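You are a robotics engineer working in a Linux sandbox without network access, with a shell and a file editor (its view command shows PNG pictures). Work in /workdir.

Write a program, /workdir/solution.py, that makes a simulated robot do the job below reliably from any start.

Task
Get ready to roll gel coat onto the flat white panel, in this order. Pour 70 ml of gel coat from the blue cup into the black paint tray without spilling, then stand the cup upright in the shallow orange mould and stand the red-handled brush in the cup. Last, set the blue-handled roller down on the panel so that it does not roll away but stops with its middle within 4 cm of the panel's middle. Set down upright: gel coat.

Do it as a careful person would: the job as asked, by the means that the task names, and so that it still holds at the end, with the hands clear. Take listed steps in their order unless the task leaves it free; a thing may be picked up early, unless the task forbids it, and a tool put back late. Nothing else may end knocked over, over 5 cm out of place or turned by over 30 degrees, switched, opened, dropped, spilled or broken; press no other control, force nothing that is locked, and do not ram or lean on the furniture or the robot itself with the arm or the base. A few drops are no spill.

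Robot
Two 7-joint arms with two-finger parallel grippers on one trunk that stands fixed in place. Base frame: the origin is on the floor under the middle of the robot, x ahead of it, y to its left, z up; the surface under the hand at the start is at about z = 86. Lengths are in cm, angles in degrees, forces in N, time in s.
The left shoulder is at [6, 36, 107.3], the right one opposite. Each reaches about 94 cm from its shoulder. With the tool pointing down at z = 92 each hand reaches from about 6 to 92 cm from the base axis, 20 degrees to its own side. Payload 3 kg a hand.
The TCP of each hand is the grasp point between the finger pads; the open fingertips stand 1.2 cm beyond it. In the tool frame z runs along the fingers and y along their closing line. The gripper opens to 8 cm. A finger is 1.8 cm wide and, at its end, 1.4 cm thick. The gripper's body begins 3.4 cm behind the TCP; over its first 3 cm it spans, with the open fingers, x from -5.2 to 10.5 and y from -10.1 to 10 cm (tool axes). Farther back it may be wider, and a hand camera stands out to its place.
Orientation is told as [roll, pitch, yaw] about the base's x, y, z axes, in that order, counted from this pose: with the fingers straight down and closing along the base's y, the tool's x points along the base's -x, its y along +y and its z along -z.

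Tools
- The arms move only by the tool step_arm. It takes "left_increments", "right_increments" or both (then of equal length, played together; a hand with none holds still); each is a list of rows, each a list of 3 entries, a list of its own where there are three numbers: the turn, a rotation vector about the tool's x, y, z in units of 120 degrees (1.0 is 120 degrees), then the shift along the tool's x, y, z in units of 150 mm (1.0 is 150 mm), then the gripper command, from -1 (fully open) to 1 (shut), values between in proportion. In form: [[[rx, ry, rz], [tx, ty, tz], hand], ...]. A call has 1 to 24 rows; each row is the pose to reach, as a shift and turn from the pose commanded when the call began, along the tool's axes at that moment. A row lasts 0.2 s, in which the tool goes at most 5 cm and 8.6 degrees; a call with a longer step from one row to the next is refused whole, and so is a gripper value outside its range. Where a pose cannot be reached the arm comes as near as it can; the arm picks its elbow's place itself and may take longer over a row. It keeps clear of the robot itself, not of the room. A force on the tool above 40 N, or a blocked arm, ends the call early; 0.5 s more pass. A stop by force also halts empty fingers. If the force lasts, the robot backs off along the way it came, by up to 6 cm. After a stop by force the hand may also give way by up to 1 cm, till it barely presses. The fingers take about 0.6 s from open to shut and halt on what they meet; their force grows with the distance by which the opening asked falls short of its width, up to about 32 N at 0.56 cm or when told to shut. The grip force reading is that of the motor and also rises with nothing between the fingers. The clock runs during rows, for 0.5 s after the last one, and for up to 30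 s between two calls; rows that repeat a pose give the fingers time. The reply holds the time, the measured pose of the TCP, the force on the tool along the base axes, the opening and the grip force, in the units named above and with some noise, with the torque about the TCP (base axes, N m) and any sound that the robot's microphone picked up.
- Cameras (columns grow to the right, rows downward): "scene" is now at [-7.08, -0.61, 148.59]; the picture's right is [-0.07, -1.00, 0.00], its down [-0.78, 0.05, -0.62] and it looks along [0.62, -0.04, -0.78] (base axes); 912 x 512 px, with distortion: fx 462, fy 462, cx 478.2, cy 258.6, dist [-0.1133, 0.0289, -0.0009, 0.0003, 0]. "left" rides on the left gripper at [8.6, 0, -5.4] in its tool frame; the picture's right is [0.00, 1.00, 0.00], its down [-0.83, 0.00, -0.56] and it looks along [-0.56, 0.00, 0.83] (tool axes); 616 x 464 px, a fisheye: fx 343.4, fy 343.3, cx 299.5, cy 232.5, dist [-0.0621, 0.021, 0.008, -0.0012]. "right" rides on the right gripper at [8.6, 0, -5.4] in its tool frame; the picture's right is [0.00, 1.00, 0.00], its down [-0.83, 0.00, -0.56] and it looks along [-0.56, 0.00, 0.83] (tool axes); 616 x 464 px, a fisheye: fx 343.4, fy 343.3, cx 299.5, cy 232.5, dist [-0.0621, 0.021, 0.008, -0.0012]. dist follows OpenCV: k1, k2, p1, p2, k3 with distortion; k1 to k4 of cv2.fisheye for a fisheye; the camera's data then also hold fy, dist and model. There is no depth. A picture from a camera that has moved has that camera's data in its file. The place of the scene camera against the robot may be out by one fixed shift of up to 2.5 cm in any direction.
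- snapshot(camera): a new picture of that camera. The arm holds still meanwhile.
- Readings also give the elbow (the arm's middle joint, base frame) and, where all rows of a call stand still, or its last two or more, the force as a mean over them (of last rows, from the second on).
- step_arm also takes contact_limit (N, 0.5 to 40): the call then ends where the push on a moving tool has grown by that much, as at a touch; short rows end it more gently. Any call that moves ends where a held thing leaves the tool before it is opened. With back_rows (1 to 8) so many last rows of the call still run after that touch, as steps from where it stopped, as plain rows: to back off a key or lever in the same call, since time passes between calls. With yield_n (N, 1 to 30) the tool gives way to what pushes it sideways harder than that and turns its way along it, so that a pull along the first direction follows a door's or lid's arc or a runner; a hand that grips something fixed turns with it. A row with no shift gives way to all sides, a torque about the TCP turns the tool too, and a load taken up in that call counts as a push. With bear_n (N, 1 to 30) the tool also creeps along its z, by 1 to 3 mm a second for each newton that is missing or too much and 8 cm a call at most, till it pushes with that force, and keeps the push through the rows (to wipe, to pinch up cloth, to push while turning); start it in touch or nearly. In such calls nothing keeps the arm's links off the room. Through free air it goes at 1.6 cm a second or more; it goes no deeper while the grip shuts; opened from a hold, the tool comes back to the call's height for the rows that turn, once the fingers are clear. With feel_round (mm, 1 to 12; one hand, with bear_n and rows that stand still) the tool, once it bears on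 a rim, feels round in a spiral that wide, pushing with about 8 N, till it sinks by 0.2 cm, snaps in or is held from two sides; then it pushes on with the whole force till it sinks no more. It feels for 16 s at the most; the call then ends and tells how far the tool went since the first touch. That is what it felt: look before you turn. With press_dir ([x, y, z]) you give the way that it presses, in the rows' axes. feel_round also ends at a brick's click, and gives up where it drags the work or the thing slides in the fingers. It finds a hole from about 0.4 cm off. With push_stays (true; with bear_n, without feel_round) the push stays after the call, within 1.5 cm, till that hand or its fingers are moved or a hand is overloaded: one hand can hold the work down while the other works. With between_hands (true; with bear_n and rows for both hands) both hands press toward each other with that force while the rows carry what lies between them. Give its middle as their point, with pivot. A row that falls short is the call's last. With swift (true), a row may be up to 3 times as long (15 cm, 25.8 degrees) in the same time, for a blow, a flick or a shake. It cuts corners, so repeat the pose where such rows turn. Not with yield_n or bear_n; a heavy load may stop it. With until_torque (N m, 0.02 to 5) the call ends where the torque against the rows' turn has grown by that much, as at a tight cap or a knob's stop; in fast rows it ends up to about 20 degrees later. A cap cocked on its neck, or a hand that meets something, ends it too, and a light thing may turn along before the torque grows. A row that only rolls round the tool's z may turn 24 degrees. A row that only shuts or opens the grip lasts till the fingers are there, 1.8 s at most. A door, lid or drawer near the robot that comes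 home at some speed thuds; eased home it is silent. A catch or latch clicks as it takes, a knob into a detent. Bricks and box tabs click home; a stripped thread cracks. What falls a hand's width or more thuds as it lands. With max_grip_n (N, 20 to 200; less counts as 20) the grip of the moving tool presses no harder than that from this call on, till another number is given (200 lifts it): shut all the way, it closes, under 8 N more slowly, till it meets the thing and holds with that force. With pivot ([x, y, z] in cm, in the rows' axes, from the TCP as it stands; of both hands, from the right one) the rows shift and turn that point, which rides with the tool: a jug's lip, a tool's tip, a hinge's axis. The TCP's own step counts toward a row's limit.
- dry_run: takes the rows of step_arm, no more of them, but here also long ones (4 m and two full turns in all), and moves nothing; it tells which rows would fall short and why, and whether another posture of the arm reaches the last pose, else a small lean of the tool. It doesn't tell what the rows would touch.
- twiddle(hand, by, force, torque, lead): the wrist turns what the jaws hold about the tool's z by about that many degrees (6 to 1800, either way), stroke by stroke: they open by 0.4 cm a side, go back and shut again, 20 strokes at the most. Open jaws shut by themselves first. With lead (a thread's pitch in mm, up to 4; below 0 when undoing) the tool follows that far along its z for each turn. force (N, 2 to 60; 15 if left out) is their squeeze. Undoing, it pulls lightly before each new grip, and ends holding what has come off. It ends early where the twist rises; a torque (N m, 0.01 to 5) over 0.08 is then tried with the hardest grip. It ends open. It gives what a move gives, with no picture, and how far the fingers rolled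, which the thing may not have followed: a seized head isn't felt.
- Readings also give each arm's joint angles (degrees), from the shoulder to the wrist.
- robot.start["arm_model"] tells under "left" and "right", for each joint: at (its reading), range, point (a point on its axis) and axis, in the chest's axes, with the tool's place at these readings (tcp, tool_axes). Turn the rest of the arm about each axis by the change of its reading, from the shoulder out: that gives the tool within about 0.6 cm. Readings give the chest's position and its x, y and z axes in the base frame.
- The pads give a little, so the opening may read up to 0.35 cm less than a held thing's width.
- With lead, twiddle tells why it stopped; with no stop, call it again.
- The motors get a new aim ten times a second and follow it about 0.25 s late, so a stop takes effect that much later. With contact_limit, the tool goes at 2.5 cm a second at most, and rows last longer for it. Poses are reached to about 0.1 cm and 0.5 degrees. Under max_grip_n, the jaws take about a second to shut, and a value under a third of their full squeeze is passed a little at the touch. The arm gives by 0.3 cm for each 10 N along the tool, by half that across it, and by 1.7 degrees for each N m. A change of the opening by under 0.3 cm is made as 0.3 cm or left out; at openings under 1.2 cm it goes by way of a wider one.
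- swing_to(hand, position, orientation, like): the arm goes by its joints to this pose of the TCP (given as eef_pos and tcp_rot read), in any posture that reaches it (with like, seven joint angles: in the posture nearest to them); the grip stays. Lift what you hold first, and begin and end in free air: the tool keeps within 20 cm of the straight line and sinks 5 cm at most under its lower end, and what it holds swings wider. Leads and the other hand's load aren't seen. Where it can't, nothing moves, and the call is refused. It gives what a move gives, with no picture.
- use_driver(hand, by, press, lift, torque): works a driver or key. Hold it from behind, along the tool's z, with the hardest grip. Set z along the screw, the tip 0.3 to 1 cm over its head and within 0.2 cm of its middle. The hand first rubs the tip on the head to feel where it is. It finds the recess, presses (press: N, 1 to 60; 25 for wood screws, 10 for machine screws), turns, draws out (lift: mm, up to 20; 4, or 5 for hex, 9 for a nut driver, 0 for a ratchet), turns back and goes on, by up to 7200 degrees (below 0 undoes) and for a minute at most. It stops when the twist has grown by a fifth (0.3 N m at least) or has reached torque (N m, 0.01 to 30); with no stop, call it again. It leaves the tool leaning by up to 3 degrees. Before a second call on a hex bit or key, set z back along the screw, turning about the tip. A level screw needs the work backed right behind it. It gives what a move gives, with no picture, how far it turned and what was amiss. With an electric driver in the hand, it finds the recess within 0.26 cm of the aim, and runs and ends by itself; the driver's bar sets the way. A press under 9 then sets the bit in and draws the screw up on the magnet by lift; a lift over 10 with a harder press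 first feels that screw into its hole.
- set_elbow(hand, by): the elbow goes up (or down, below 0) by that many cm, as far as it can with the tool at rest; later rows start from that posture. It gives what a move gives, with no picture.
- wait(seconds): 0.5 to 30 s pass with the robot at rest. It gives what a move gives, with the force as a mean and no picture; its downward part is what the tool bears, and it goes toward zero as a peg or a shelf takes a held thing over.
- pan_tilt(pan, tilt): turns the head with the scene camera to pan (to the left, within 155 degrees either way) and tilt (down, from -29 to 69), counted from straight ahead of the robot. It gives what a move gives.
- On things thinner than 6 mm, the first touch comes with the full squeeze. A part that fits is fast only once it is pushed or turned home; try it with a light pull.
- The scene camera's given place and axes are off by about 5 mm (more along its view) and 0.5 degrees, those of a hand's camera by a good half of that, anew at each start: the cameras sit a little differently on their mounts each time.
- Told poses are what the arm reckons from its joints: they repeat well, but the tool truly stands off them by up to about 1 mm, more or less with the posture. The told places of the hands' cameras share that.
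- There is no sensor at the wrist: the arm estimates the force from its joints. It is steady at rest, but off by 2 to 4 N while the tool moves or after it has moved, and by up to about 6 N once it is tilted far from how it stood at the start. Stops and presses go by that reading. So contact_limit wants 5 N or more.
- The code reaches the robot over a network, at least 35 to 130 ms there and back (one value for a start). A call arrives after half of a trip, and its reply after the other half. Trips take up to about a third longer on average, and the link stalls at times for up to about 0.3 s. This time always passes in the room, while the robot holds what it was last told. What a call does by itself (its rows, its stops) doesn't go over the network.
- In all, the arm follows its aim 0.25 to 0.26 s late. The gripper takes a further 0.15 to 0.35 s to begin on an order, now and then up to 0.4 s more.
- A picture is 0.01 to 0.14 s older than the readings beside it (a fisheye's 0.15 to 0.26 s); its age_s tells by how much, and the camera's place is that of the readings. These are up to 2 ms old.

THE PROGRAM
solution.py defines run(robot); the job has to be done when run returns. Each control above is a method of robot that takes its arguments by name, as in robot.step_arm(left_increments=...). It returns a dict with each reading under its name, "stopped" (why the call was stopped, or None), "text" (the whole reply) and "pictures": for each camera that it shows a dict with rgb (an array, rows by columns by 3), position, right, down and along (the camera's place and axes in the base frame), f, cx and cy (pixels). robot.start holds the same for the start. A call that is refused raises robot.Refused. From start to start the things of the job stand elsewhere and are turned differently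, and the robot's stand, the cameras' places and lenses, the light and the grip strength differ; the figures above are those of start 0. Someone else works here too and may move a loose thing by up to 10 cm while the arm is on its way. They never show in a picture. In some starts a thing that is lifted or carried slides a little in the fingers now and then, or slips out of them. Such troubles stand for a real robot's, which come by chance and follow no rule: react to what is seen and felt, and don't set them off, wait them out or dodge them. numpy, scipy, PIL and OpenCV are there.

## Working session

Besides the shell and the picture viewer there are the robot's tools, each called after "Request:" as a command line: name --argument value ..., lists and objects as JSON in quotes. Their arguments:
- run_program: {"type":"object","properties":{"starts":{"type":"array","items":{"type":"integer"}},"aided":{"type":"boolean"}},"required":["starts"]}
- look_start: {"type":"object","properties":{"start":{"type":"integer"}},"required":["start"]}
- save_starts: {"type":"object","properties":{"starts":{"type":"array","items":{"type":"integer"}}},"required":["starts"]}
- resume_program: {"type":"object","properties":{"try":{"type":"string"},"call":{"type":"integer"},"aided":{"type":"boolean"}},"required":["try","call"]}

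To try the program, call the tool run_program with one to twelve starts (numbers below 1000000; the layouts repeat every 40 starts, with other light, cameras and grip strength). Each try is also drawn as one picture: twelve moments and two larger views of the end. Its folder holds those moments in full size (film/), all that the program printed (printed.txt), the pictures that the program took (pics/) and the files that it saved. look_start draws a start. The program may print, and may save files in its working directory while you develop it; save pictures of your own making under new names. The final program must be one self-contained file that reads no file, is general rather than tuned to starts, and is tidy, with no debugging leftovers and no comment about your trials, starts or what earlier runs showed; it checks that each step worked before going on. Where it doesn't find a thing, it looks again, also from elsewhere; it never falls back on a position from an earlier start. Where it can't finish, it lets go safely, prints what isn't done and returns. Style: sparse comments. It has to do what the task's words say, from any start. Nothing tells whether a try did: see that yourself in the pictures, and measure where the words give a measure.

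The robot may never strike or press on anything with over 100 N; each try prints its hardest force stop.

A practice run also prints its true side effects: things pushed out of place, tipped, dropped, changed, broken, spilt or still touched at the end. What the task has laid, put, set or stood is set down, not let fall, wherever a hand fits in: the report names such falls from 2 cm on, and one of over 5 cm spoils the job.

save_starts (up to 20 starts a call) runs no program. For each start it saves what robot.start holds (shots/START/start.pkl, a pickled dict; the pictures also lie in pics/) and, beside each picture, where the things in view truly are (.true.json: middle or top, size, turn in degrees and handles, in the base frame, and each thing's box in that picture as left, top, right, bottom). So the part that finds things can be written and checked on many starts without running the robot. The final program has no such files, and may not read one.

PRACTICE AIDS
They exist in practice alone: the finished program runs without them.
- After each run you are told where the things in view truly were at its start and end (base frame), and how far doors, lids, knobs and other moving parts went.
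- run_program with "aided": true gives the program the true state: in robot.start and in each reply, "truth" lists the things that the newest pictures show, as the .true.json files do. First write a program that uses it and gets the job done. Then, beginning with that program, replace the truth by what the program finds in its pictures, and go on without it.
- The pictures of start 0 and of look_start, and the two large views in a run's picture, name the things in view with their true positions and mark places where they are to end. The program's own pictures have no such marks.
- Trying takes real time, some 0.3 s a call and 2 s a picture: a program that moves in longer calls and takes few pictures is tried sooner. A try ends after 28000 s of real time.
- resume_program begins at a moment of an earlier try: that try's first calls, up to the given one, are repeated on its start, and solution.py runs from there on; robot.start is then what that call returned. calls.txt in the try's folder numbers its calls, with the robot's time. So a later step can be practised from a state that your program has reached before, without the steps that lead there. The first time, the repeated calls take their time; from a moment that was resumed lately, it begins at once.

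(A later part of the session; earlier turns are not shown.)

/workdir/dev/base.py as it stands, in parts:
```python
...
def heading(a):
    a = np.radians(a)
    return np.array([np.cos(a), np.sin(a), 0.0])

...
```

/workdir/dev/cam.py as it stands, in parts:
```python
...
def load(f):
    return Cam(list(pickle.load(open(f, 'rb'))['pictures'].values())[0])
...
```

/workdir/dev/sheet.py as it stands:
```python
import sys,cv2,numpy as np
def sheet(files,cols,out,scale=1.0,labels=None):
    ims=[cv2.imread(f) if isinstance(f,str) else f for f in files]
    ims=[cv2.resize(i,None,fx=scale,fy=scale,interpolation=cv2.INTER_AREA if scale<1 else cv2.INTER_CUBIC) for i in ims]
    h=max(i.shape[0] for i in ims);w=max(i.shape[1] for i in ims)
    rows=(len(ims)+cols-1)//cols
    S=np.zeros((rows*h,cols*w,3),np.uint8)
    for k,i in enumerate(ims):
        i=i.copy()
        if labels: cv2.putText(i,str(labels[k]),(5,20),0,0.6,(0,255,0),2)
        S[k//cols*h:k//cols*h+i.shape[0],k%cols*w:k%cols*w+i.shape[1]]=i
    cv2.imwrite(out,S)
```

```bash
cd /workdir; cat dev/calib.py dev/level.py dev/level2.py dev/e5.py
```

```text
import sys,time; sys.path.insert(0,'dev')
from cam import *
from scipy.optimize import least_squares
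from scipy.spatial.transform import Rotation as Rot
import copy
BENCH=86.0
def mounted(cam,e):
    c=copy.copy(cam); c.p=cam.p+cam.R@e[:3]; c.R=cam.R@Rot.from_rotvec(e[3:6],degrees=True).as_matrix(); return c
def matches(a,b,centre,half=30,res=0.1,win=16,reach=14):
    g=np.arange(-half,half,res); X,Y=np.meshgrid(g+centre[0],g+centre[1]); P=np.stack([X,Y,np.full_like(X,BENCH)],-1)
    ims=[];ok=np.ones(X.shape,np.uint8)
    for c in (a,b):
        uv=c.project(P); ok&=(uv[...,0]>30)&(uv[...,0]<586)&(uv[...,1]>10)&(uv[...,1]<400)&((uv[...,1]<295)|(abs(uv[...,0]-300)<100))
        im=np.log(c.sample(P).astype(np.float32).mean(-1)+8)
        ims.append(cv2.GaussianBlur(im,(0,0),1.2)-cv2.GaussianBlur(im,(0,0),6))
    m=win+reach
    ok=cv2.erode(ok,np.ones((2*win+1,)*2,np.uint8))
    A,B=[],[]
    for i in range(m,len(g)-m,15):
        for j in range(m,len(g)-m,15):
            if not ok[i,j]: continue
            t=ims[0][i-win:i+win+1,j-win:j+win+1]
            s=cv2.matchTemplate(ims[1][i-m:i+m+1,j-m:j+m+1],t,cv2.TM_CCOEFF_NORMED)
            v,u=np.unravel_index(s.argmax(),s.shape)
            if s[v,u]<0.8 or min(u,v)==0 or max(u,v)==2*reach: continue
            H=np.array([[s[v,u+1]+s[v,u-1]-2*s[v,u],(s[v+1,u+1]+s[v-1,u-1]-s[v+1,u-1]-s[v-1,u+1])/4],[0,s[v+1,u]+s[v-1,u]-2*s[v,u]]]);H[1,0]=H[0,1]
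            if np.linalg.eigvalsh(H).max()>-0.015: continue
            d=np.array([u,v])-reach-np.linalg.solve(H,[(s[v,u+1]-s[v,u-1])/2,(s[v+1,u]-s[v-1,u])/2])
            A.append(P[i,j]);B.append(P[i,j]+[d[0]*res,d[1]*res,0])
    return a.project(np.array(A).reshape(-1,3)),b.project(np.array(B).reshape(-1,3))
def calibrate(cams,centre,freez=False):
    M=[(a,b)+matches(a,b,centre) for i,a in enumerate(cams) for b in cams[i+1:]]
    M=[m for m in M if len(m[2])]
    print([len(m[2]) for m in M])
    def res(e):
        z=BENCH+(e[6] if freez else 0)
        return np.concatenate([(mounted(a,e).on_plane(u,z)-mounted(b,e).on_plane(v,z))[:,:2].ravel() for a,b,u,v in M]+[e*0.03])
    e=np.zeros(7)
    for sc in (0.3,0.1,0.03):
        r=least_squares(res,e,loss='cauchy',f_scale=sc); e=r.x
    print(np.round(e,3),'med',np.median(abs(r.fun)), np.round(np.sqrt(np.diag(np.linalg.inv(r.jac.T@r.jac)))*0.03,3))
    return e
if __name__=='__main__':
    D='runs/003_start0/'
    C={n:load(D+n+'.pkl') for n in ['brush','cup1','cup2','cup3','tray']}
    for s in (['brush','cup1','cup2','cup3','tray'],['cup1','cup2'],['brush','cup1','cup2'],['cup1','cup2','tray']):
        t=time.time();calibrate([C[n] for n in s],[48,20]);print(time.time()-t)
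    calibrate(list(C.values()),[48,20],True)
import sys; sys.path.insert(0,'dev')
from calib import *
from sheet import *
from scipy.ndimage import map_coordinates, gaussian_filter1d
UP=np.array([0,0,1.])
RIM,BORE,TAPER,DEEP=3.6,3.45,0.08,9.83
A=np.radians(np.arange(0,360,2.))
def unit(v): return v/np.linalg.norm(v,axis=-1,keepdims=True)
def spokes(axis):
    e=unit(np.cross([0.3,0.9,0.1],axis)); return np.cos(A)[:,None]*e+np.sin(A)[:,None]*np.cross(axis,e)
def rim_pts(c,axis): return c-0.07*axis+RIM*spokes(axis)
def pool_pts(c,axis,z):
    u=spokes(axis); top=c+BORE*u; dn=-axis-TAPER*u
    d=(z-top[:,2])/dn[:,2]
    return top+d[:,None]*dn,d
def volume(axis,drop):
    # liquid below the plane that is `drop` under the rim's middle
    d=(np.arange(200)+.5)*DEEP/200; r=BORE-TAPER*d; s=max(np.hypot(axis[0],axis[1]),1e-4)
    t=np.clip((drop-d*axis[2])/s/r,-1,1)
    return (r*r*(np.arccos(t)-t*np.sqrt(1-t*t))).sum()*DEEP/200
def kept(deg):
    a=np.radians(deg); return volume(np.array([np.sin(a),0,np.cos(a)]),BORE*np.sin(a))
def profiles(cam,P,w,step=.25):
    uv=cam.project(P); t=np.roll(uv,-1,0)-np.roll(uv,1,0); n=unit(np.stack([t[:,1],-t[:,0]],1))
    n*=np.sign(((uv-uv.mean(0))*n).sum(1))[:,None]
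    s=np.arange(-w,w+.01,step); q=(uv[:,None]+n[:,None]*s[None,:,None]).astype(np.float32)
    pr=cv2.remap(cam.rgb.astype(np.float32),q[...,0],q[...,1],cv2.INTER_LINEAR)
    ok=(uv[:,1]<452-0.00062*(uv[:,0]-300)**2-w)&(uv[:,1]>w)
    return pr,q,n,ok
def fit(cam,c,axis,z=None,show=False):
    ex=unit(np.cross([0.3,0.9,0.1],axis)); ey=np.cross(axis,ex)
    ax=lambda x: unit(axis+np.radians(x[3])*ex+np.radians(x[4])*ey)
    x=np.r_[c,0,0,0]
    def rim_edges(w):
        pr,q,n,ok=profiles(cam,rim_pts(x[:3],ax(x)),w)
        b=pr[...,2]-pr[...,0]
        g=-gaussian_filter1d(gaussian_filter1d(b,1,axis=0,mode='wrap'),3,axis=1,order=1)
        return q[np.arange(len(q)),g.argmax(1)],n,ok
    def rr(x,E): return ((cam.project(rim_pts(x[:3],ax(x)))-E[0])*E[1]).sum(1)[E[2]]
    for w in (20,8,3):
        E=rim_edges(w); x=least_squares(lambda x:np.r_[rr(x,E),x[3:]*.5],x,loss='cauchy',f_scale=w/6).x
    def seen(P,d):
        a=ax(x); t=((x[:3]-cam.p)@a)/((P-cam.p)@a); m=cam.p+(P-cam.p)*t[:,None]
        return (np.linalg.norm(m-x[:3],axis=1)<BORE-.1)&(d>.3)&(d<DEEP-.2)
    def pool_g(x,w):
        P,d=pool_pts(x[:3],ax(x),x[5]); pr,q,n,ok=profiles(cam,P,w)
        L=np.log(gaussian_filter1d(pr,1.5,axis=0,mode='wrap')+10)
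        return np.linalg.norm(gaussian_filter1d(L,4,axis=1,order=1),axis=-1),q,n,ok&seen(P,d)
    Z=np.arange(-8,-1,.05)+x[2]; S=[]
    for z in Z:
        x[5]=z; g,q,n,ok=pool_g(x,3); S.append(np.sqrt(g.max(1))[ok].mean() if ok.sum()>40 else 0)
    x[5]=Z[np.argmax(S)]
    for w in (6,4,3):
        g,q,n,ok=pool_g(x,w); F=(q[np.arange(len(q)),g.argmax(1)],n,ok); E=rim_edges(3)
        pf=lambda x:((cam.project(pool_pts(x[:3],ax(x),x[5])[0])-F[0])*F[1]).sum(1)[F[2]]
        r=least_squares(lambda x:np.r_[rr(x,E),pf(x),x[3:5]*.1],x,loss='cauchy',f_scale=w/6); x=r.x
    im=None
    if show:
        im=cv2.resize(np.clip(cam.rgb[:,:,::-1]*1.5,0,255).astype(np.uint8),None,fx=3,fy=3,interpolation=cv2.INTER_CUBIC)
        for p in np.r_[E[0][E[2]],F[0][F[2]]]: cv2.circle(im,tuple(np.round(p*3+1).astype(int)),1,(0,0,255),-1)
        im=im[650:,400:1350]
    return x[:3],ax(x),volume(ax(x),x[2]-x[5]),np.median(abs(rr(x,E))),np.median(abs(pf(x))),im
if __name__=='__main__':
    from base import R0
    e=pickle.load(open('dev/e0.pkl','rb'))[0]
    print([(d,round(kept(d),1)) for d in range(45,86,3)], [round(volume(UP,10-h),1) for h in (2.1,3.97,5.68,7.23)])
    ims=[]
    for D,N in (('runs/004_start0/',['grip','lift','over','t30b','t45b','back']),('runs/005_start0/',['grip','lift','over','t30c','t45c','t50c','t55c','t60c','t63c','t66c','t72c','back'])):
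      for n in N:
        r=pickle.load(open(D+n+'.pkl','rb')); s=r['state']; cam=mounted(load(D+n+'.pkl'),e)
        R=Rot.from_euler('xyz',s['left_tcp_rot'],degrees=True).as_matrix()@R0; p=np.array(s['left_eef_pos'])
        a=np.array([np.sin(np.radians(35)),0,-np.cos(np.radians(35))])
        c,ax,V,m1,m2,im=fit(cam,p+R@(1.4*a+.17*np.array([-a[2],0,a[0]])),R@a,show=True)
        t=[t for t in r['truth'] if t['name']=='gel coat cup'][0]
        print(n,np.round(R.T@(c-p),2),'tilt',np.degrees(np.arccos(ax[2])).round(1),t['tilt'],'mid err',np.round(c-5*ax-t['centre'],2),'V %.1f'%V,'kept %.1f'%kept(np.degrees(np.arccos(ax[2]))),m1.round(2),m2.round(2))
        ims.append(im)
    sheet([ims[1],ims[8],ims[9],ims[-1]],2,'dev/a.png')
import sys; sys.path.insert(0,'dev')
from calib import *
from sheet import *
from base import R0
from scipy.ndimage import gaussian_filter1d
UP=np.array([0,0,1.])
G=dict(RIM=3.52,LIP=0.1,BORE=3.4,TAPER=0.08,DEEP=9.75)
A=np.radians(np.arange(0,360,2.))
def unit(v): return v/np.linalg.norm(v,axis=-1,keepdims=True)
def spokes(axis):
    e=unit(np.cross([0.3,0.9,0.1],axis)); return np.cos(A)[:,None]*e+np.sin(A)[:,None]*np.cross(axis,e)
def rim_pts(cam,c,axis):
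    u=spokes(axis); P=c-G['LIP']*axis+G['RIM']*u
    return P+G['LIP']*unit(np.cross(np.cross(axis,u),cam.p-P))
def pool_pts(c,axis,z):
    u=spokes(axis); top=c+G['BORE']*u; dn=-axis-G['TAPER']*u
    d=(z-top[:,2])/dn[:,2]
    return top+d[:,None]*dn,d
def volume(axis,drop):
    d=(np.arange(200)+.5)*G['DEEP']/200; r=G['BORE']-G['TAPER']*d; s=max(np.hypot(axis[0],axis[1]),1e-4)
    t=np.clip((drop-d*axis[2])/s/r,-1,1)
    if s<0.05: 
        h=drop/axis[2]; r0=G['BORE']-G['TAPER']*h; r1=G['BORE']-G['TAPER']*G['DEEP']; return np.pi*(G['DEEP']-h)*(r0*r0+r0*r1+r1*r1)/3
    return (r*r*(np.arccos(t)-t*np.sqrt(1-t*t))).sum()*G['DEEP']/200
def kept(deg):
    a=np.radians(deg); return volume(np.array([np.sin(a),0,np.cos(a)]),G['BORE']*np.sin(a))
def profiles(cam,P,w,step=.25):
    uv=cam.project(P); t=np.roll(uv,-1,0)-np.roll(uv,1,0); n=unit(np.stack([t[:,1],-t[:,0]],1))
    n*=np.sign(((uv-uv.mean(0))*n).sum(1))[:,None]
    s=np.arange(-w,w+.01,step); q=(uv[:,None]+n[:,None]*s[None,:,None]).astype(np.float32)
    pr=cv2.remap(cam.rgb.astype(np.float32),q[...,0],q[...,1],cv2.INTER_LINEAR)
    ok=(uv[:,1]<452-0.00062*(uv[:,0]-300)**2-w)&(uv[:,1]>w)
    return pr,q,n,ok
def peak(g,q):
    w=np.clip(g-0.7*g.max(1,keepdims=True),0,None)*(abs(np.arange(g.shape[1])-g.argmax(1)[:,None])<=5)+1e-12
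    return (q*w[...,None]).sum(1)/w.sum(1)[:,None]
def solve(f,x,sc):
    for it in range(8):
        r=f(x); J=np.stack([(f(x+1e-4*d)-r)/1e-4 for d in np.eye(len(x))],1); w=1/(1+(r/sc)**2)
        x=x-np.linalg.solve(J.T@(J*w[:,None])+1e-9*np.eye(len(x)),J.T@(w*r))
    return x
def fit(cam,c,axis):
    ex=unit(np.cross([0.3,0.9,0.1],axis)); ey=np.cross(axis,ex)
    ax=lambda x: unit(axis+np.radians(x[3])*ex+np.radians(x[4])*ey)
    x=np.r_[c,0,0,0]
    def rim_edges(w):
        pr,q,n,ok=profiles(cam,rim_pts(cam,x[:3],ax(x)),w+3)
        b=pr[...,2]-pr[...,0]
        g=-gaussian_filter1d(gaussian_filter1d(b,1,axis=0,mode='wrap'),3,axis=1,order=1)
        return peak(g[:,12:-12],q[:,12:-12]),n,ok
    def rr(x,E): return ((cam.project(rim_pts(cam,x[:3],ax(x)))-E[0])*E[1]).sum(1)[E[2]]
    for w in (20,8,3):
        E=rim_edges(w); x=solve(lambda x:np.r_[rr(x,E),x[3:]*.5],x,w/4)
    def seen(P,d):
        a=ax(x); t=((x[:3]-cam.p)@a)/((P-cam.p)@a); m=cam.p+(P-cam.p)*t[:,None]
        return (np.linalg.norm(m-x[:3],axis=1)<G['BORE']-.1)&(d>.3)&(d<G['DEEP']-.2)
    def pool_g(x,w):
        P,d=pool_pts(x[:3],ax(x),x[5]); pr,q,n,ok=profiles(cam,P,w+3)
        L=np.log(gaussian_filter1d(pr,1.5,axis=0,mode='wrap')+10)
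        return np.linalg.norm(gaussian_filter1d(L,4,axis=1,order=1),axis=-1)[:,12:-12],q[:,12:-12],n,ok&seen(P,d)
    Z=np.arange(-8.5,-1,.05)+x[2]; S=[]
    for z in Z:
        x[5]=z; g,q,n,ok=pool_g(x,3); S.append(np.sqrt(g.max(1))[ok].mean() if ok.sum()>40 else 0)
    x[5]=Z[np.argmax(S)]
    for w in (6,4,3,3):
        g,q,n,ok=pool_g(x,w); F=(peak(g,q),n,ok); E=rim_edges(3)
        pf=lambda x:((cam.project(pool_pts(x[:3],ax(x),x[5])[0])-F[0])*F[1]).sum(1)[F[2]]
        f=lambda x:np.r_[rr(x,E),pf(x),x[3:5]*.1]
        x=solve(f,x,w/5)
    return x,ax,f,(np.median(abs(rr(x,E))),np.median(abs(pf(x))))
if __name__=='__main__':
    R_={}
    for D in ('runs/009_start0/','runs/009_start3/','runs/009_start9/'):
      cams=[load(D+n+'.pkl') for n in ('c0','c1','c2','pre0')]
      e=calibrate(cams,cams[2].p[:2])
      for n in ['grip','lift','u0','u15','u30','u40','u48','p0','p1','p2','p4','p7','d48','d40','d30','d15','d0']:
        r=pickle.load(open(D+n+'.pkl','rb')); s=r['state']; cam=mounted(load(D+n+'.pkl'),e)
        R=Rot.from_euler('xyz',s['left_tcp_rot'],degrees=True).as_matrix()@R0; p=np.array(s['left_eef_pos'])
        a=np.array([np.sin(np.radians(35)),0,-np.cos(np.radians(35))])
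        x,ax,f,m=fit(cam,p+R@(1.4*a+.17*np.array([-a[2],0,a[0]])),R@a); R_[D,n]=(x,ax,f)
        t=[t for t in r['truth'] if t['name']=='gel coat cup'][0]; tl=np.degrees(np.arccos(ax(x)[2]))
        print(n,np.round(R.T@(x[:3]-p),2),'tilt %.1f'%tl,t['tilt'],'rel %.1f'%np.degrees(np.arcsin(np.cross(R.T@ax(x),a)[1])),'mid err',np.round(x[:3]-5*ax(x)-t['centre'],2),'V %.1f'%volume(ax(x),x[2]-x[5]),'kept %.1f'%kept(tl),np.round(m,2))
    for bore in (3.2,3.25,3.3,3.35,3.4,3.45):
      for taper in (0.07,0.08,0.09):
        G['BORE']=bore;G['TAPER']=taper; cost=0; out=[]
        for D in ('runs/009_start0/','runs/009_start3/','runs/009_start9/'):
            V={}
            for n in ('u0','u15','u30','u40','u48','d48','d40','d30','d15','d0'):
                x,ax,f=R_[D,n]; x=solve(f,x,.6); V[n]=volume(ax(x),x[2]-x[5]); cost+=np.log1p((f(x)/.6)**2).mean()
            out.append('%.1f/%.1f %.1f/%.1f'%(V['u0'],V['u48'],V['u0']-V['d0'],V['u40']-V['d40']))
        print(bore,taper,'%.3f'%cost,out)
def run(robot):
    global VERBOSE
    VERBOSE = False
    st = {'r': robot.start}
    L, Rr = Arm(robot, 'left', st), Arm(robot, 'right', st)
    T = {t['name']: t for t in robot.start['truth']}
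    c = np.array(T['gel coat cup']['centre'])
    spot = np.array([52.0, 62.0]) if c[1] > 10 else np.array([45.0, 50.0])
    final = {50.6: 74, 45.0: 66, 45.8: 80}[c[0]]
    def view(A, name, target, az, lean, dist):
        R = tool(az, lean)
        al = R @ np.array([-0.562, 0, 0.827])
        A.move(target - al * dist - R @ np.array([8.6, 0, -5.4]), R)
        return A.snap(name)
    Rr.move([30, -65, 124])
    view(L, 'c0', c, 200, 25, 34)
    view(L, 'c1', c, 140, 10, 30)
    view(L, 'c2', c, 80, 35, 27)
    az = 80
    R = tool(az, 35)
    rim = np.array([c[0], c[1], 96.0])
    g = rim - 1.4 * UP - 0.17 * heading(az)
    L.move(g - 5 * heading(az) + 4 * UP, R); L.snap('pre0')
    L.move(g - 5 * heading(az), R); L.snap('pre1')
    L.move(g, R, v=1.0); L.snap('at')
    L.fingers(1.0, 7, max_grip_n=30); L.snap('grip'); print(st['r']['left_gripper_width'], st['r']['left_gripper_force'])
    L.move(g + 8 * UP, R, v=1.5); L.snap('lift')
    lip_t = R.T @ (rim + 3.6 * heading(az) - g)
    def at(tilt):
        Rt = tool(az, 35 - tilt)
        return np.array([spot[0], spot[1], 90 + 10 * np.cos(np.radians(tilt))]) - Rt @ lip_t, Rt
    L.move(*at(0), v=2); L.snap('u0')
    for t in (15, 30, 40, 48):
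        L.move(*at(t), v=1.0, w=3.0); st['r'] = robot.wait(seconds=1); L.snap(f'u{t}')
    L.move(*at(final), v=1.0, w=2.0)
    for k in range(8):
        L.snap(f'p{k}'); st['r'] = robot.wait(seconds=1.5)
    for t in (48, 40, 30, 15, 0):
        L.move(*at(t), v=1.0, w=3.0); st['r'] = robot.wait(seconds=1); L.snap(f'd{t}')
    print(st['r']['left_gripper_width'], st['r']['left_gripper_force'])
    L.move(g + 8 * UP, R, v=2)
    L.move(g + 1 * UP, R, v=1.5); L.move(g, R, v=0.3)
    L.fingers(-1.0); L.move(g - 5 * heading(az), R, v=1); L.snap('end'); L.move(L.p + 10 * UP)
```

View /workdir/start0/pics/000_scene.png

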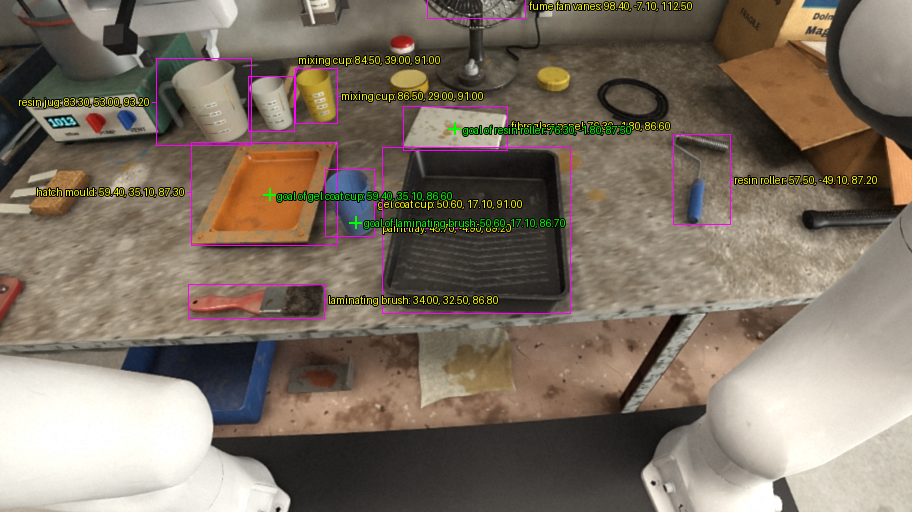

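```bash
cd /workdir; cat > dev/show.py <<'E'
import sys,pickle,cv2; sys.path.insert(0,'dev')
from sheet import *
def show(D,names,cols=3,scale=1.0,out='dev/a.png',gain=1.0):
    ims=[]
    for n in names:
        r=pickle.load(open(D+'/'+n+'.pkl','rb')); ims.append(np.clip(list(r['pictures'].values())[0]['rgb'][:,:,::-1]*gain,0,255).astype(np.uint8))
    sheet(ims,cols,out,scale,names)
if __name__=='__main__':
    show(sys.argv[1],sys.argv[4:],int(sys.argv[2]),float(sys.argv[3]))
E
python dev/show.py runs/009_start3 3 0.85 c0 c1 c2 pre0 lift u0 u40 p4 d0; cat shots/0/*scene*.true.json 2>/dev/null | head -c 3500; ls shots/0 shots/0/*
```

```text
shots/0/start.pkl

shots/0:
pics
start.pkl

shots/0/pics:
000_left.json
000_left.png
000_left.true.json
000_right.json
000_right.png
000_right.true.json
000_scene.json
000_scene.png
000_scene.true.json
```

View /workdir/dev/a.png

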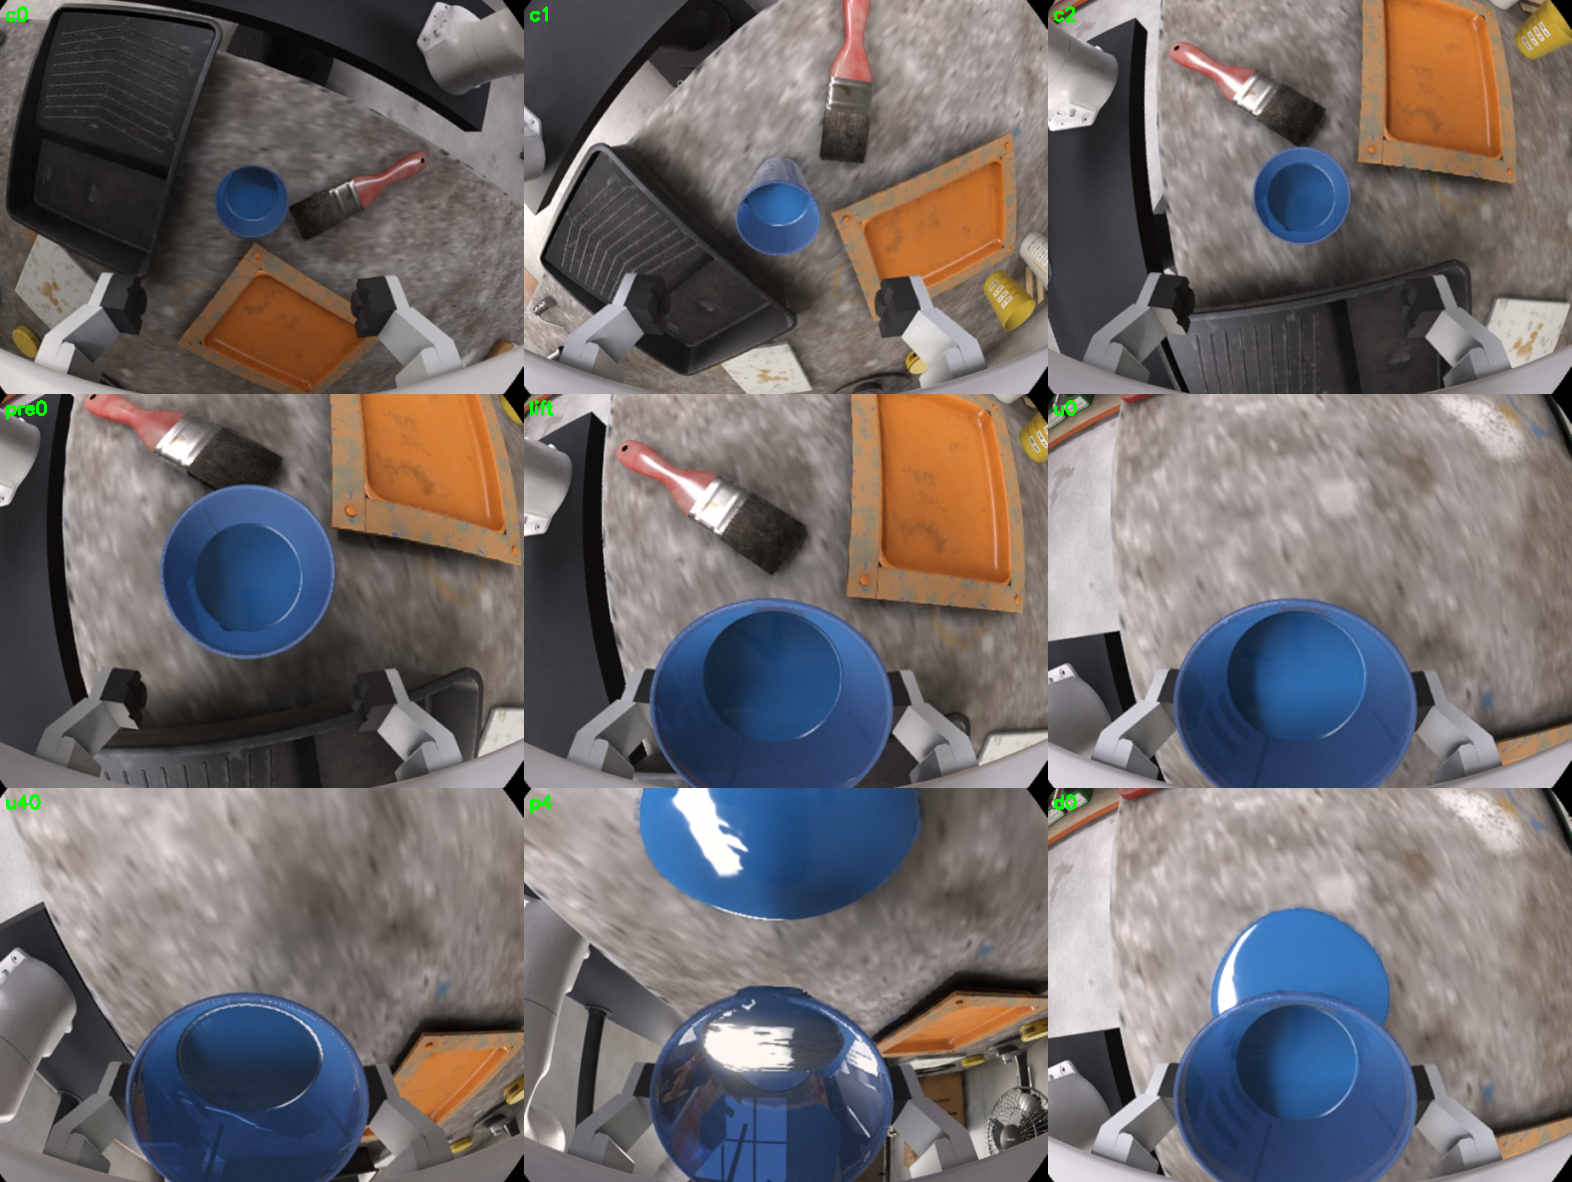

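```bash
cd /workdir; python - <<'E'
import pickle,json,numpy as np
s=pickle.load(open('shots/0/start.pkl','rb'))
print(s.keys())
for side in ('left','right'):
    m=s['arm_model'][side]
    for k,v in m.items(): print(side,k,np.round(np.array(v,float),2).tolist() if not isinstance(v,(str,dict)) else v)
T=json.load(open('shots/0/pics/000_scene.true.json'))
print(type(T)); 
for t in (T if isinstance(T,list) else T['things']): print(t)
E
```

```text
dict_keys(['stopped', 'text', 'clock', 'left_eef_pos', 'left_tcp_rot', 'left_contact_force', 'left_moment', 'left_gripper_width', 'left_gripper_force', 'left_joint angles', 'left_elbow', 'right_eef_pos', 'right_tcp_rot', 'right_contact_force', 'right_moment', 'right_gripper_width', 'right_gripper_force', 'right_joint angles', 'right_elbow', 'chest position', 'chest axes', 'head pan, tilt', 'pictures', 'arm_model'])
left at [0.0, -15.79, -0.14, 117.74, -0.06, 78.05, -0.11]
left range [[-164.0, 164.0], [-99.0, 99.0], [-164.0, 164.0], [6.0, 174.0], [-164.0, 164.0], [-33.0, 179.0], [-209.0, 119.0]]
left point [[6.0, 36.0, 0.0], [6.0, 36.0, 0.0], [-2.6, 36.0, 30.41], [5.34, 36.02, 32.65], [44.62, 36.11, 32.77], [44.62, 36.11, 32.77], [53.42, 36.13, 22.07]]
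left axis [[0.0, 0.0, -1.0], [0.0, 1.0, 0.0], [0.27, 0.0, -0.96], [-0.0, 1.0, -0.0], [-0.98, -0.0, 0.21], [-0.0, 1.0, 0.0], [0.0, -0.0, 1.0]]
left slides [0.0, 0.0, 0.0, 0.0, 0.0, 0.0, 0.0]
left tcp [53.41, 36.13, 12.07]
left tool_axes [[-1.0, -0.0, 0.0], [-0.0, 1.0, 0.0], [-0.0, 0.0, -1.0]]
right at [17.9, 1.87, 5.08, 91.3, -0.15, 86.87, 23.01]
right range [[-164.0, 164.0], [-99.0, 99.0], [-164.0, 164.0], [6.0, 174.0], [-164.0, 164.0], [-33.0, 179.0], [-209.0, 119.0]]
right point [[6.0, -36.0, 0.0], [6.0, -36.0, 0.0], [6.98, -35.68, 31.58], [14.57, -32.46, 31.32], [50.3, -17.34, 37.43], [50.3, -17.34, 37.43], [58.39, -13.9, 26.73]]
right axis [[0.0, 0.0, 1.0], [-0.31, 0.95, 0.0], [0.03, 0.01, 1.0], [-0.39, 0.92, 0.0], [0.92, 0.39, -0.06], [-0.39, 0.92, 0.0], [-0.0, 0.0, -1.0]]
right slides [0.0, 0.0, 0.0, 0.0, 0.0, 0.0, 0.0]
right tcp [58.39, -13.9, 16.73]
right tool_axes [[-1.0, 0.0, 0.0], [0.0, 1.0, 0.0], [-0.0, 0.0, -1.0]]
<class 'dict'>
{'name': 'gel coat cup', 'centre': [50.6, 17.1, 91.0], 'size': [7.4, 7.2, 10.0], 'yaw': 160.0, 'tilt': 0, 'foot_top_z': [86.0, 96.0], 'box': [325, 169, 374, 236]}
{'name': 'paint tray', 'centre': [45.7, -4.9, 89.2], 'size': [34.0, 28.0, 6.5], 'yaw': 173.0, 'tilt': 0, 'foot_top_z': [86.0, 92.5], 'box': [382, 147, 570, 313]}
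{'name': 'mould', 'top': [59.4, 35.1, 86.6], 'size': [20.6, 14.6], 'yaw': 177.0}
{'name': 'laminating brush', 'centre': [34.0, 32.5, 86.8], 'size': [22.0, 5.1, 1.7], 'yaw': -91.0, 'tilt': 0, 'foot_top_z': [86.0, 87.7], 'handles': [[34.2, 38.9, 86.8]], 'box': [188, 284, 324, 318]}
{'name': 'resin roller', 'centre': [57.5, -49.1, 87.2], 'size': [25.5, 11.6, 2.4], 'yaw': -26.0, 'tilt': 0, 'foot_top_z': [86.0, 88.5], 'box': [673, 134, 730, 224]}
{'name': 'fibreglass panel', 'centre': [76.3, -1.8, 86.6], 'size': [15.0, 20.0, 1.2], 'yaw': 165.0, 'tilt': 0, 'foot_top_z': [86.0, 87.2], 'box': [403, 106, 507, 150]}
{'name': 'hatch mould', 'centre': [59.4, 35.1, 87.3], 'size': [27.6, 21.6, 2.6], 'yaw': 177.0, 'tilt': 0, 'foot_top_z': [86.0, 88.6], 'box': [191, 142, 337, 245]}
{'name': 'fume fan vanes', 'centre': [98.4, -7.1, 112.5], 'moves': 'turns', 'axis': [0.97, -0.26, 0.0], 'pivot': [101.0, -7.8, 112.5], 'now': 0.0, 'shut_open': [0.0, 180.0], 'box': [427, -33, 525, 18]}
{'name': 'mixing cup', 'centre': [84.5, 39.0, 91.0], 'size': [7.4, 7.2, 10.0], 'yaw': -90.0, 'tilt': 0, 'foot_top_z': [86.0, 96.0], 'box': [248, 76, 294, 131]}
{'name': 'resin jug', 'centre': [83.3, 53.0, 93.2], 'size': [17.3, 12.0, 14.5], 'yaw': 100.0, 'tilt': 0, 'foot_top_z': [86.0, 100.5], 'handles': [[81.9, 60.9, 94.0]], 'box': [156, 58, 251, 145]}
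{'name': 'mixing cup', 'centre': [86.5, 29.0, 91.0], 'size': [7.4, 7.2, 10.0], 'yaw': -90.0, 'tilt': 0, 'foot_top_z': [86.0, 96.0], 'box': [295, 68, 337, 123]}
```

```bash
cd /workdir; grep -rh -i -A3 "dry" runs/00[2-8]*/printed.txt | head -30; grep -i dry runs/*/calls.txt | head; cat dev/e2.py | head -50
```

```text
runs/003_start0/calls.txt:16 24.1 s dry_run
def run(robot):
    st = {'r': robot.start}
    L, Rr = Arm(robot, 'left', st), Arm(robot, 'right', st)
    T = {t['name']: t for t in robot.start['truth']}
    c = np.array(T['gel coat cup']['centre']); tr = np.array(T['paint tray']['centre'])
    well = tr - 9.7 * heading(T['paint tray']['yaw'])
    def show(tag):
        r = st['r']
        print(tag, r['clock'], r['left_eef_pos'], r['left_tcp_rot'], r['left_contact_force'], r['left_moment'], r['left_gripper_width'], r['left_gripper_force'], r['left_joint angles'], [(t['centre'], t['tilt']) for t in r['truth'] if t['name'] == 'gel coat cup'], [k for k in r if 'sound' in k or 'hear' in k])
    def view(A, name, target, az, lean, dist):
        R = tool(az, lean)
        al = R @ np.array([-0.562, 0, 0.827])
        A.move(target - al * dist - R @ np.array([8.6, 0, -5.4]), R)
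        return A.snap(name)
    view(Rr, 'r0', np.array([well[0], well[1], 96]), -140, -15, 32)
    view(L, 'c0', c, 180, 25, 30)
    view(L, 'c1', c, -140, 0, 22)
    view(L, 'c2', c, -90, 35, 25)
    az = -90
    R = tool(az, 35)
    rim = np.array([c[0], c[1], 96.0])
    g = rim - 1.4 * UP - 0.17 * heading(az)
    L.move(g - 5 * heading(az) + 4 * UP, R); L.snap('pre0')
    L.move(g - 5 * heading(az), R); L.snap('pre1')
    L.move(g, R, v=1.0); show('at'); L.snap('at')
    L.fingers(1.0, 7, max_grip_n=20); show('grip'); L.snap('grip')
    L.move(g + 12 * UP, R, v=1.5); show('lift'); L.snap('lift'); L.snap('s_lift', 'scene')
    lip_t = R.T @ (rim + 3.6 * heading(az) - g)
    def at(tilt, z):
        Rt = tool(az, 35 - tilt)
        return np.array([well[0], well[1] + 2, z]) - Rt @ lip_t, Rt
    L.move(*at(0, 106), v=1.5); show('over'); L.snap('over')
    for t in (30, 45, 50, 55, 60, 63, 66):
        L.move(*at(t, 106 - 8 * min(1, t / 55)), v=1.0, w=2.0); show(t)
        L.snap(f't{t}a'); Rr.snap(f'r{t}a')
        st['r'] = robot.wait(seconds=3); show(t)
        L.snap(f't{t}b')
    L.snap('s_pour', 'scene')
    L.move(*at(30, 102), v=1.0, w=3.0); L.move(*at(0, 106), v=1.0, w=3.0); show('back'); L.snap('back'); Rr.snap('rback')
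    L.move(g + 12 * UP, R, v=1.5)
    L.move(g + 1 * UP, R, v=1.5); L.move(g, R, v=0.3); show('down')
    L.fingers(-1.0); L.move(g - 5 * heading(az), R, v=1); L.move(L.p + 10 * UP); L.snap('end')
```

```bash
cd /workdir; grep -n -i "short\|dry" runs/003_start0/printed.txt | cut -c1-700; cat > dev/truth.py <<'E'
import json,glob,pickle,numpy as np
NAMES={'gel coat cup':'cup','paint tray':'tray','hatch mould':'mould','laminating brush':'brush','resin roller':'roller','fibreglass panel':'panel'}
def things(s):
    out={}
    for f in sorted(glob.glob(f'/workdir/shots/{s}/pics/*.true.json')):
        for t in json.load(open(f))['things']:
            if t['name'] in NAMES: out[NAMES[t['name']]]=t
    return out
E
python - <<'E'
import sys; sys.path.insert(0,'dev')
from truth import *
from base import heading
for s in range(20):
    T=things(s); P={k:np.array(v['centre']) for k,v in T.items()}
    P['well']=P['tray']-9.7*heading(T['tray']['yaw'])
    L=np.array([6,36]);R=np.array([6,-36])
    o=[]
    for k in ('cup','well','mould','brush','roller','panel'):
        p=P[k][:2]; o.append('%s(%3.0f,%3.0f|%4.0f) %2.0f/%2.0f'%(k[0],p[0],p[1],T.get(k,T['tray'])['yaw'],np.linalg.norm(p-L),np.linalg.norm(p-R)))
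    print('%2d'%s,' '.join(o))
E
```

```text
9:{'stopped': None, 'text': 'left hand would fall short: row 2 (row 2: the arm is stretched; short by 47.7 cm and 0.0 degrees; no clear posture reaches the last pose from here)', 'left hand would fall short': 'row 2 (row 2: the arm is stretched; short by 47.7 cm and 0.0 degrees; no clear posture reaches the last pose from here)', 'truth': [{'name': 'gel coat cup', 'centre': [50.6, 17.1, 91.0], 'size': [7.4, 7.2, 10.0], 'yaw': 160.0, 'tilt': 0, 'foot_top_z': [86.0, 96.0]}, {'name': 'paint tray', 'centre': [45.7, -4.9, 89.2], 'size': [34.0, 28.0, 6.5], 'yaw': 173.0, 'tilt': 0, 'foot_top_z': [86.0, 92.5]}, {'name': 'mould', 'top': [59.4, 35.1, 86.6], 'size': [20.6, 14.6], 'yaw': 177.0}, {'name'
 0 c( 51, 17| 160) 48/69 w( 55, -6| 173) 65/58 m( 59, 35| 177) 53/89 b( 34, 32| -91) 28/74 r( 58,-49| -26) 99/53 p( 76, -2| 165) 80/78
 1 c( 35, 15| -90) 36/59 w( 40, -0| -90) 50/49 m( 56, 30|  80) 50/83 b( 27, 30|-159) 22/69 r( 37,-43|  72) 85/32 p( 66, -7|-177) 73/66
 2 c( 33, 21|  79) 31/63 w( 33, -5|  -1) 50/41 m( 64, 27| 177) 59/86 b( 38, 36|-133) 32/79 r( 53,-50|-106) 98/49 p( 75,-15| 168) 86/72
 3 c( 45,  5| -90) 50/57 w( 54,-18|-178) 72/51 m( 65, 18|-105) 62/80 b( 40, 20| -44) 37/65 r( 44,-59| 172) 102/45 p( 75,-24|  67) 91/70
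 4 c( 45, 22| -91) 42/70 w( 47,-29|-179) 77/42 m( 62, 25| -90) 57/82 b( 31, 13| -47) 34/55 r( 44,-56|-167) 100/43 p( 73,-14|   6) 83/70
 5 c( 48, 16| -62) 47/67 w( 50, -5| -90) 60/54 m( 58, 40| 176) 52/92 b( 39, 20| -90) 37/65 r( 52,-53|  27) 100/49 p( 78,-24|   1) 94/74
 6 c( 42,  4|  86) 49/54 w( 46,-21| 173) 70/43 m( 54, 25|  -2) 49/78 b( 31, 18| -88) 31/59 r( 34,-48| -18) 88/30 p( 66,-24|-170) 85/62
 7 c( 59, 17| 105) 56/75 w( 48,-13|   2) 64/48 m( 69, 47| -89) 64/104 b( 47, 39| -58) 41/85 r( 46,-42| -92) 88/40 p( 87,-20|-178) 98/83
 8 c( 38, 16|  77) 38/61 w( 43,-18|  96) 65/41 m( 56, 35| -90) 51/87 b( 27, 33| 142) 21/72 r( 37,-40| -24) 82/31 p( 67,-15| 176) 80/65
 9 c( 46,  9|  -5) 48/60 w( 22,-16|   7) 55/26 m( 56, 30| -90) 51/83 b( 38, 32| 104) 33/76 r( 46,-48|  21) 93/42 p( 61,-18| 172) 77/58
10 c( 53,  4| -65) 57/62 w( 50,-10| -90) 64/51 m( 66, 25| -90) 61/86 b( 42, 28| 174) 37/73 r( 38,-54|  79) 96/37 p( 77,-28|   7) 95/71
11 c( 53,  9|  69) 54/65 w( 34,-16|   7) 59/34 m( 66, 30| -90) 61/90 b( 41, 31| 134) 35/76 r( 40,-48|  43) 90/36 p( 78,-26| 177) 95/73
12 c( 61, 19| -59) 57/78 w( 52,-13|-179) 67/51 m( 58, 41| -89) 52/93 b( 37, 32|  98) 31/74 r( 63,-41| -93) 96/58 p( 74, -5|   2) 79/74
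13 c( 29, 15|  95) 31/56 w( 46,-10| 176) 61/48 m( 62, 35| -90) 56/90 b( 38, 38|-120) 32/81 r( 40,-36|-175) 80/34 p( 71,-10|  85) 80/70
14 c( 59, 24|-115) 54/80 w( 55,-17|  91) 72/53 m( 76, 35| -90) 71/100 b( 51, 48|-152) 46/95 r( 48,-38|-159) 85/42 p( 84, -4| 161) 88/84
15 c( 61,  4|-177) 63/68 w( 34,-17| -13) 60/34 m( 54, 26|  80) 49/78 b( 35, 21|  87) 33/64 r( 61,-56|  69) 107/59 p( 73,-30|   0) 94/67
16 c( 53, 20| -92) 50/73 w( 55,  5| -90) 58/64 m( 72, 40| -90) 66/100 b( 40, 50| 113) 37/92 r( 52,-38|  83) 87/46 p( 82, -8|   0) 88/81
17 c( 70,  1|-146) 72/74 w( 34,-17|   2) 60/34 m( 58, 33| -74) 52/86 b( 34, 13|  99) 36/56 r( 44,-56| -47) 100/43 p( 76,-21| -14) 90/71
18 c( 58, 27|  92) 53/82 w( 69,  2| 178) 71/73 m( 69, 47| 174) 64/104 b( 45, 46| -83) 40/90 r( 48,-39|   5) 86/43 p( 87, -7|  -9) 91/86
19 c( 43,  8| -42) 46/58 w( 49,-19| 173) 69/46 m( 62, 18|  85) 59/78 b( 33, 27| -82) 28/69 r( 39,-52|  81) 94/37 p( 69,-23|-179) 87/64
```

```bash
cd /workdir; mkdir -p parts; cat > parts/p0_geo.py <<'E'
"""Pour gel coat, stand the cup in the mould and the brush in the cup, lay the roller on the panel."""
import copy
import itertools

import cv2
import numpy as np
from scipy.ndimage import gaussian_filter1d
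from scipy.spatial.transform import Rotation as Rot

UP = np.array([0.0, 0.0, 1.0])
BENCH = 86.0


class Trouble(Exception):
    pass


def unit(v):
    return v / np.linalg.norm(v, axis=-1, keepdims=True)


def wrap(deg, period=360.0):
    return (deg + period / 2) % period - period / 2


def heading(deg):
    a = np.radians(deg)
    return np.stack([np.cos(a), np.sin(a), 0 * a], -1)


def bearing(v):
    return np.degrees(np.arctan2(v[..., 1], v[..., 0]))


def turn(axis, deg):
    return Rot.from_rotvec(deg * unit(np.asarray(axis, float)), degrees=True).as_matrix()


FLIP = np.diag([1.0, -1.0, -1.0])


def tool(az, lean, roll=0.0):
    """Tool axes with the camera's side toward az and the fingers leaning that way by lean."""
    return Rot.from_euler('ZYX', [az, -lean, roll], degrees=True).as_matrix() @ FLIP


def tool_angles(R):
    return Rot.from_matrix(R @ FLIP).as_euler('ZYX', degrees=True) * [1, -1, 1]


def between(Ra, Rb):
    return np.degrees(Rot.from_matrix(Ra.T @ Rb).magnitude())
E
cat > parts/p1_chain.py <<'E'


class Chain:
    """Kinematics of one arm, for many postures at once."""

    def __init__(self, start, side):
        model = start['arm_model'][side]
        chest, origin = np.array(start['chest axes'], float).T, np.array(start['chest position'], float)
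        self.q0 = np.array(model['at'], float)
        self.lo, self.hi = np.array(model['range'], float).T
        self.points = np.array(model['point']) @ chest.T + origin
        self.axes = unit(np.array(model['axis']) @ chest.T)
        self.tcp = chest @ model['tcp'] + origin
        self.tool = chest @ np.array(model['tool_axes']).T
        self.shoulder = self.points[0]

    def forward(self, q):
        R, t = np.tile(np.eye(3), (len(q), 1, 1)), np.zeros((len(q), 3))
        points, axes = np.zeros((2, len(q), 7, 3))
        for i in range(7):
            points[:, i], axes[:, i] = R @ self.points[i] + t, R @ self.axes[i]
            R = R @ Rot.from_rotvec(np.outer(q[:, i] - self.q0[i], self.axes[i]), degrees=True).as_matrix()
            t = points[:, i] - R @ self.points[i]
        return R @ self.tcp + t, R @ self.tool, points, axes

    def seed(self, p, R):
        rho = bearing(p - self.shoulder)
        az = np.array([tool_angles(r)[0] for r in R])
        q = np.tile([0.0, 25, 0, 100, 0, 50, 0], (len(p), 1))
        q[:, 0] = rho * self.axes[0, 2]
        q[:, 6] = wrap(az - rho - 135) - 45
        return q

    def solve(self, q, p, R, rounds):
        """Postures near q that reach the poses, elbow up and off the limits; also how far they miss."""
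        for k in range(rounds + 1):
            tcp, axes_now, points, axes = self.forward(q)
            error = np.c_[(p - tcp) / 40, Rot.from_matrix(R @ axes_now.transpose(0, 2, 1)).as_rotvec()]
            if k == rounds:
                return q, 40 * np.linalg.norm(error, axis=1)
            J = np.concatenate([np.cross(axes, tcp[:, None] - points) / 40, axes], 2).transpose(0, 2, 1)
            inverse = J.transpose(0, 2, 1) @ np.linalg.inv(J @ J.transpose(0, 2, 1) + 1e-3 * np.eye(6))
            ease = np.clip(self.lo + 25 - q, 0, None) - np.clip(q - self.hi + 25, 0, None) - 0.15 * q * [0, 0, 1, 0, 0, 0, 0]
            ease *= k < rounds - 2
            step = ease + (inverse @ (np.degrees(error) - (J @ ease[..., None])[..., 0])[..., None])[..., 0]
            q = np.clip(q + step / np.maximum(1, abs(step).max(1, keepdims=True) / 20), self.lo, self.hi)

    def margin(self, q):
        return np.minimum(q - self.lo, self.hi - q).min(1)
E
cat > dev/t_ik.py <<'E'
import pickle,time
exec(open('parts/p0_geo.py').read()+open('parts/p1_chain.py').read())
s=pickle.load(open('shots/0/start.pkl','rb'))
C=Chain(s,'left')
for xy in ((27,30),(22,33),(31,13),(38,32),(51,48)):
  print(xy)
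  for lam in (0,15,35):
    A=np.arange(-180,180,10.)
    p=np.tile([*xy,87.3],(len(A),1))-3*heading(A); R=np.array([tool(a,lam) for a in A])
    t=time.time(); q,m=C.solve(C.seed(p,R),p+14*UP,R,30); m1=C.margin(q); q,m2=C.solve(q,p,R,12)
    el=C.forward(q)[2][:,3]
    print('%2d'%lam,' '.join('  x' if max(a,b)>0.3 else '%3d'%c for a,b,c in zip(m,m2,np.minimum(m1,C.margin(q)))))
    print('  ',' '.join('%3d'%c for c in el[:,2]))
print(time.time()-t)
E
python dev/t_ik.py
```

```text
(27, 30)
 0   x   x   x   x   x   x   x   x   x   x   x   x   x   x   x   x   x   x   x   x   x   x   x   x   x   x   x   x   x   x   x   x   x   x   x   x
   138 137 137 137 136 135 134 131 127 119 114 111 109 107 108 109 110 110 110 110 110 110 110 111 121 128 132 134 135 136 137 137 137 138 138 138
15   0   0   x   x   x   x   x   x   x   x   x   x   x   x   x   x   x   x   x   x   x   x   x   x   x   x   x   x   x   x   x   x   0   0   0   0
   139 139 139 139 139 138 138 137 134 124 110 110 109 103 106 109 110 110 110 110 110 110 110 110 128 135 137 138 139 139 139 139 139 139 139 139
35  14  13  11   9   7   4   1   x   x   x   x   x   x   x   x   x   x   x   x   x   x   x   x   x   x   x   x   2   5   7  10  11  13  14  14  14
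   139 139 139 139 139 139 139 139 139 137 128 110 109 101  99 102 110 109 108 108 109 109 110 133 138 139 139 139 139 139 139 139 139 139 139 139
(22, 33)
 0   x   x   x   x   x   x   x   x   x   x   x   x   x   x   x   x   x   x   x   x   x   x   x   x   x   x   x   x   x   x   x   x   x   x   x   x
   110 110 110 110 110 110 110 110 110 110 110 109 109 108 108 109 110 110 110 110 110 110 110 110 110 110 110 110 110 110 110 110 110 110 110 110
15   x   x   x   x   x   x   x   x   x   x   x   x   x   x   x   x   x   x   x   x   x   x   x   x   x   x   x   x   x   x   x   x   x   x   x   x
   137 137 136 135 133 130 120 110 110 110 110 110 110 109 106 107 109 110 110 110 110 110 110 110 110 110 110 110 122 130 134 135 136 137 137 137
35   4   3   2   1   x   x   x   x   x   x   x   x   x   x   x   x   x   x   x   x   x   x   x   x   x   x   x   x   x   x   0   1   3   4   4   4
   139 139 139 139 139 139 139 138 135 126 110 110 109 109  98  97 102 110 110 109 108 109 110 110 110 129 136 138 139 139 139 139 139 139 139 139
(31, 13)
 0  10  10   9   8   7   6   5   5   4   5   5   3   2   1   1   1   2   2   3   3   4   5   6   7   8   9   9  10  11  11  11  12  12  12  11  11
   139 139 139 139 139 139 139 139 139 138 138 139 139 139 139 139 139 139 139 139 139 139 139 139 139 139 139 139 139 139 139 139 139 139 139 139
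15  19  17  15  13  11   9   7   5   3   2   1   x   x   x   x   x   x   x   0   2   4   6   8  10  12  14  16  18  20  21  21  22  22  22  21  20
   139 139 139 139 139 139 139 139 139 139 134 138 139 139 139 139 139 139 139 139 139 139 139 139 139 139 139 139 139 139 139 139 139 139 139 139
35  31  28  25  22  18  15  11   8   5   1   x   x   x   x   x   x   x   x   x   3   6   9  13  17  20  24  27  30  32  34  36  37  37  36  35  33
   137 138 138 138 139 139 139 139 139 139 126 130 138 107 110 139 139 139 139 139 139 139 139 139 138 138 138 137 137 137 137 136 136 137 137 137
(38, 32)
 0   9   8   8   8   7   6   6   5   4   3   2   2   2   3   1   0   x   x   x   x   x   x   0   1   1   2   3   4   5   6   7   7   8   8   8   9
   139 139 139 139 139 139 139 139 139 139 139 139 139 137 138 139 139 139 139 139 139 139 139 139 139 139 139 139 139 139 139 139 139 139 139 139
15  19  18  18  16  15  13  11   9   7   5   3   1   0   x   x   x   x   x   x   x   x   x   x   0   2   4   6   8  10  12  14  16  17  18  19  19
   139 139 139 139 139 139 139 139 139 139 139 139 139 139 136 138 139 139 139 139 139 139 139 139 139 139 139 139 139 139 139 139 139 139 139 139
35  33  33  31  29  27  24  21  17  14  10   7   4   1   x   x   x   x   x   x   x   x   x   x   2   5   8  12  15  19  22  25  28  30  32  33  33
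   137 137 137 138 138 138 138 139 139 139 139 139 139 139 127 127 101 110 109 107 139 139 139 139 139 139 139 139 139 138 138 138 137 137 137 137
(51, 48)
 0  35  35  35  35  35  34  33  33  32  31  30  27  17   7   x   x   x   1  12  23  24  24  24  25  25  26  27  28  29  30  31  32  33  33  34  35
   136 136 136 136 136 136 137 137 137 137 137 137 137 137 138 138 138 138 138 138 138 138 138 138 138 138 137 137 137 137 137 137 137 137 136 136
15  46  47  47  46  45  44  42  40  38  36  33  31  28  24  17  11  15  15   x  14  15  16  18  20  22  24  26  28  31  33  36  38  40  42  44  45
   135 135 135 135 135 135 136 136 136 136 137 137 137 138 138 138 133 137 138 138 138 138 138 138 138 138 138 137 137 137 136 136 136 136 135 135
35  63  64  64  63  61  59  56  52  48  44  39  35  31  28  23  20  16   8   4   1   1  12  14  17  20  23  28  31  35  39  44  48  52  56  59  61
   131 131 131 131 132 132 133 133 134 135 136 136 137 137 138 138 133 135 136 136 136 138 138 138 138 138 137 137 136 136 135 134 133 133 132 132
0.04782700538635254
```

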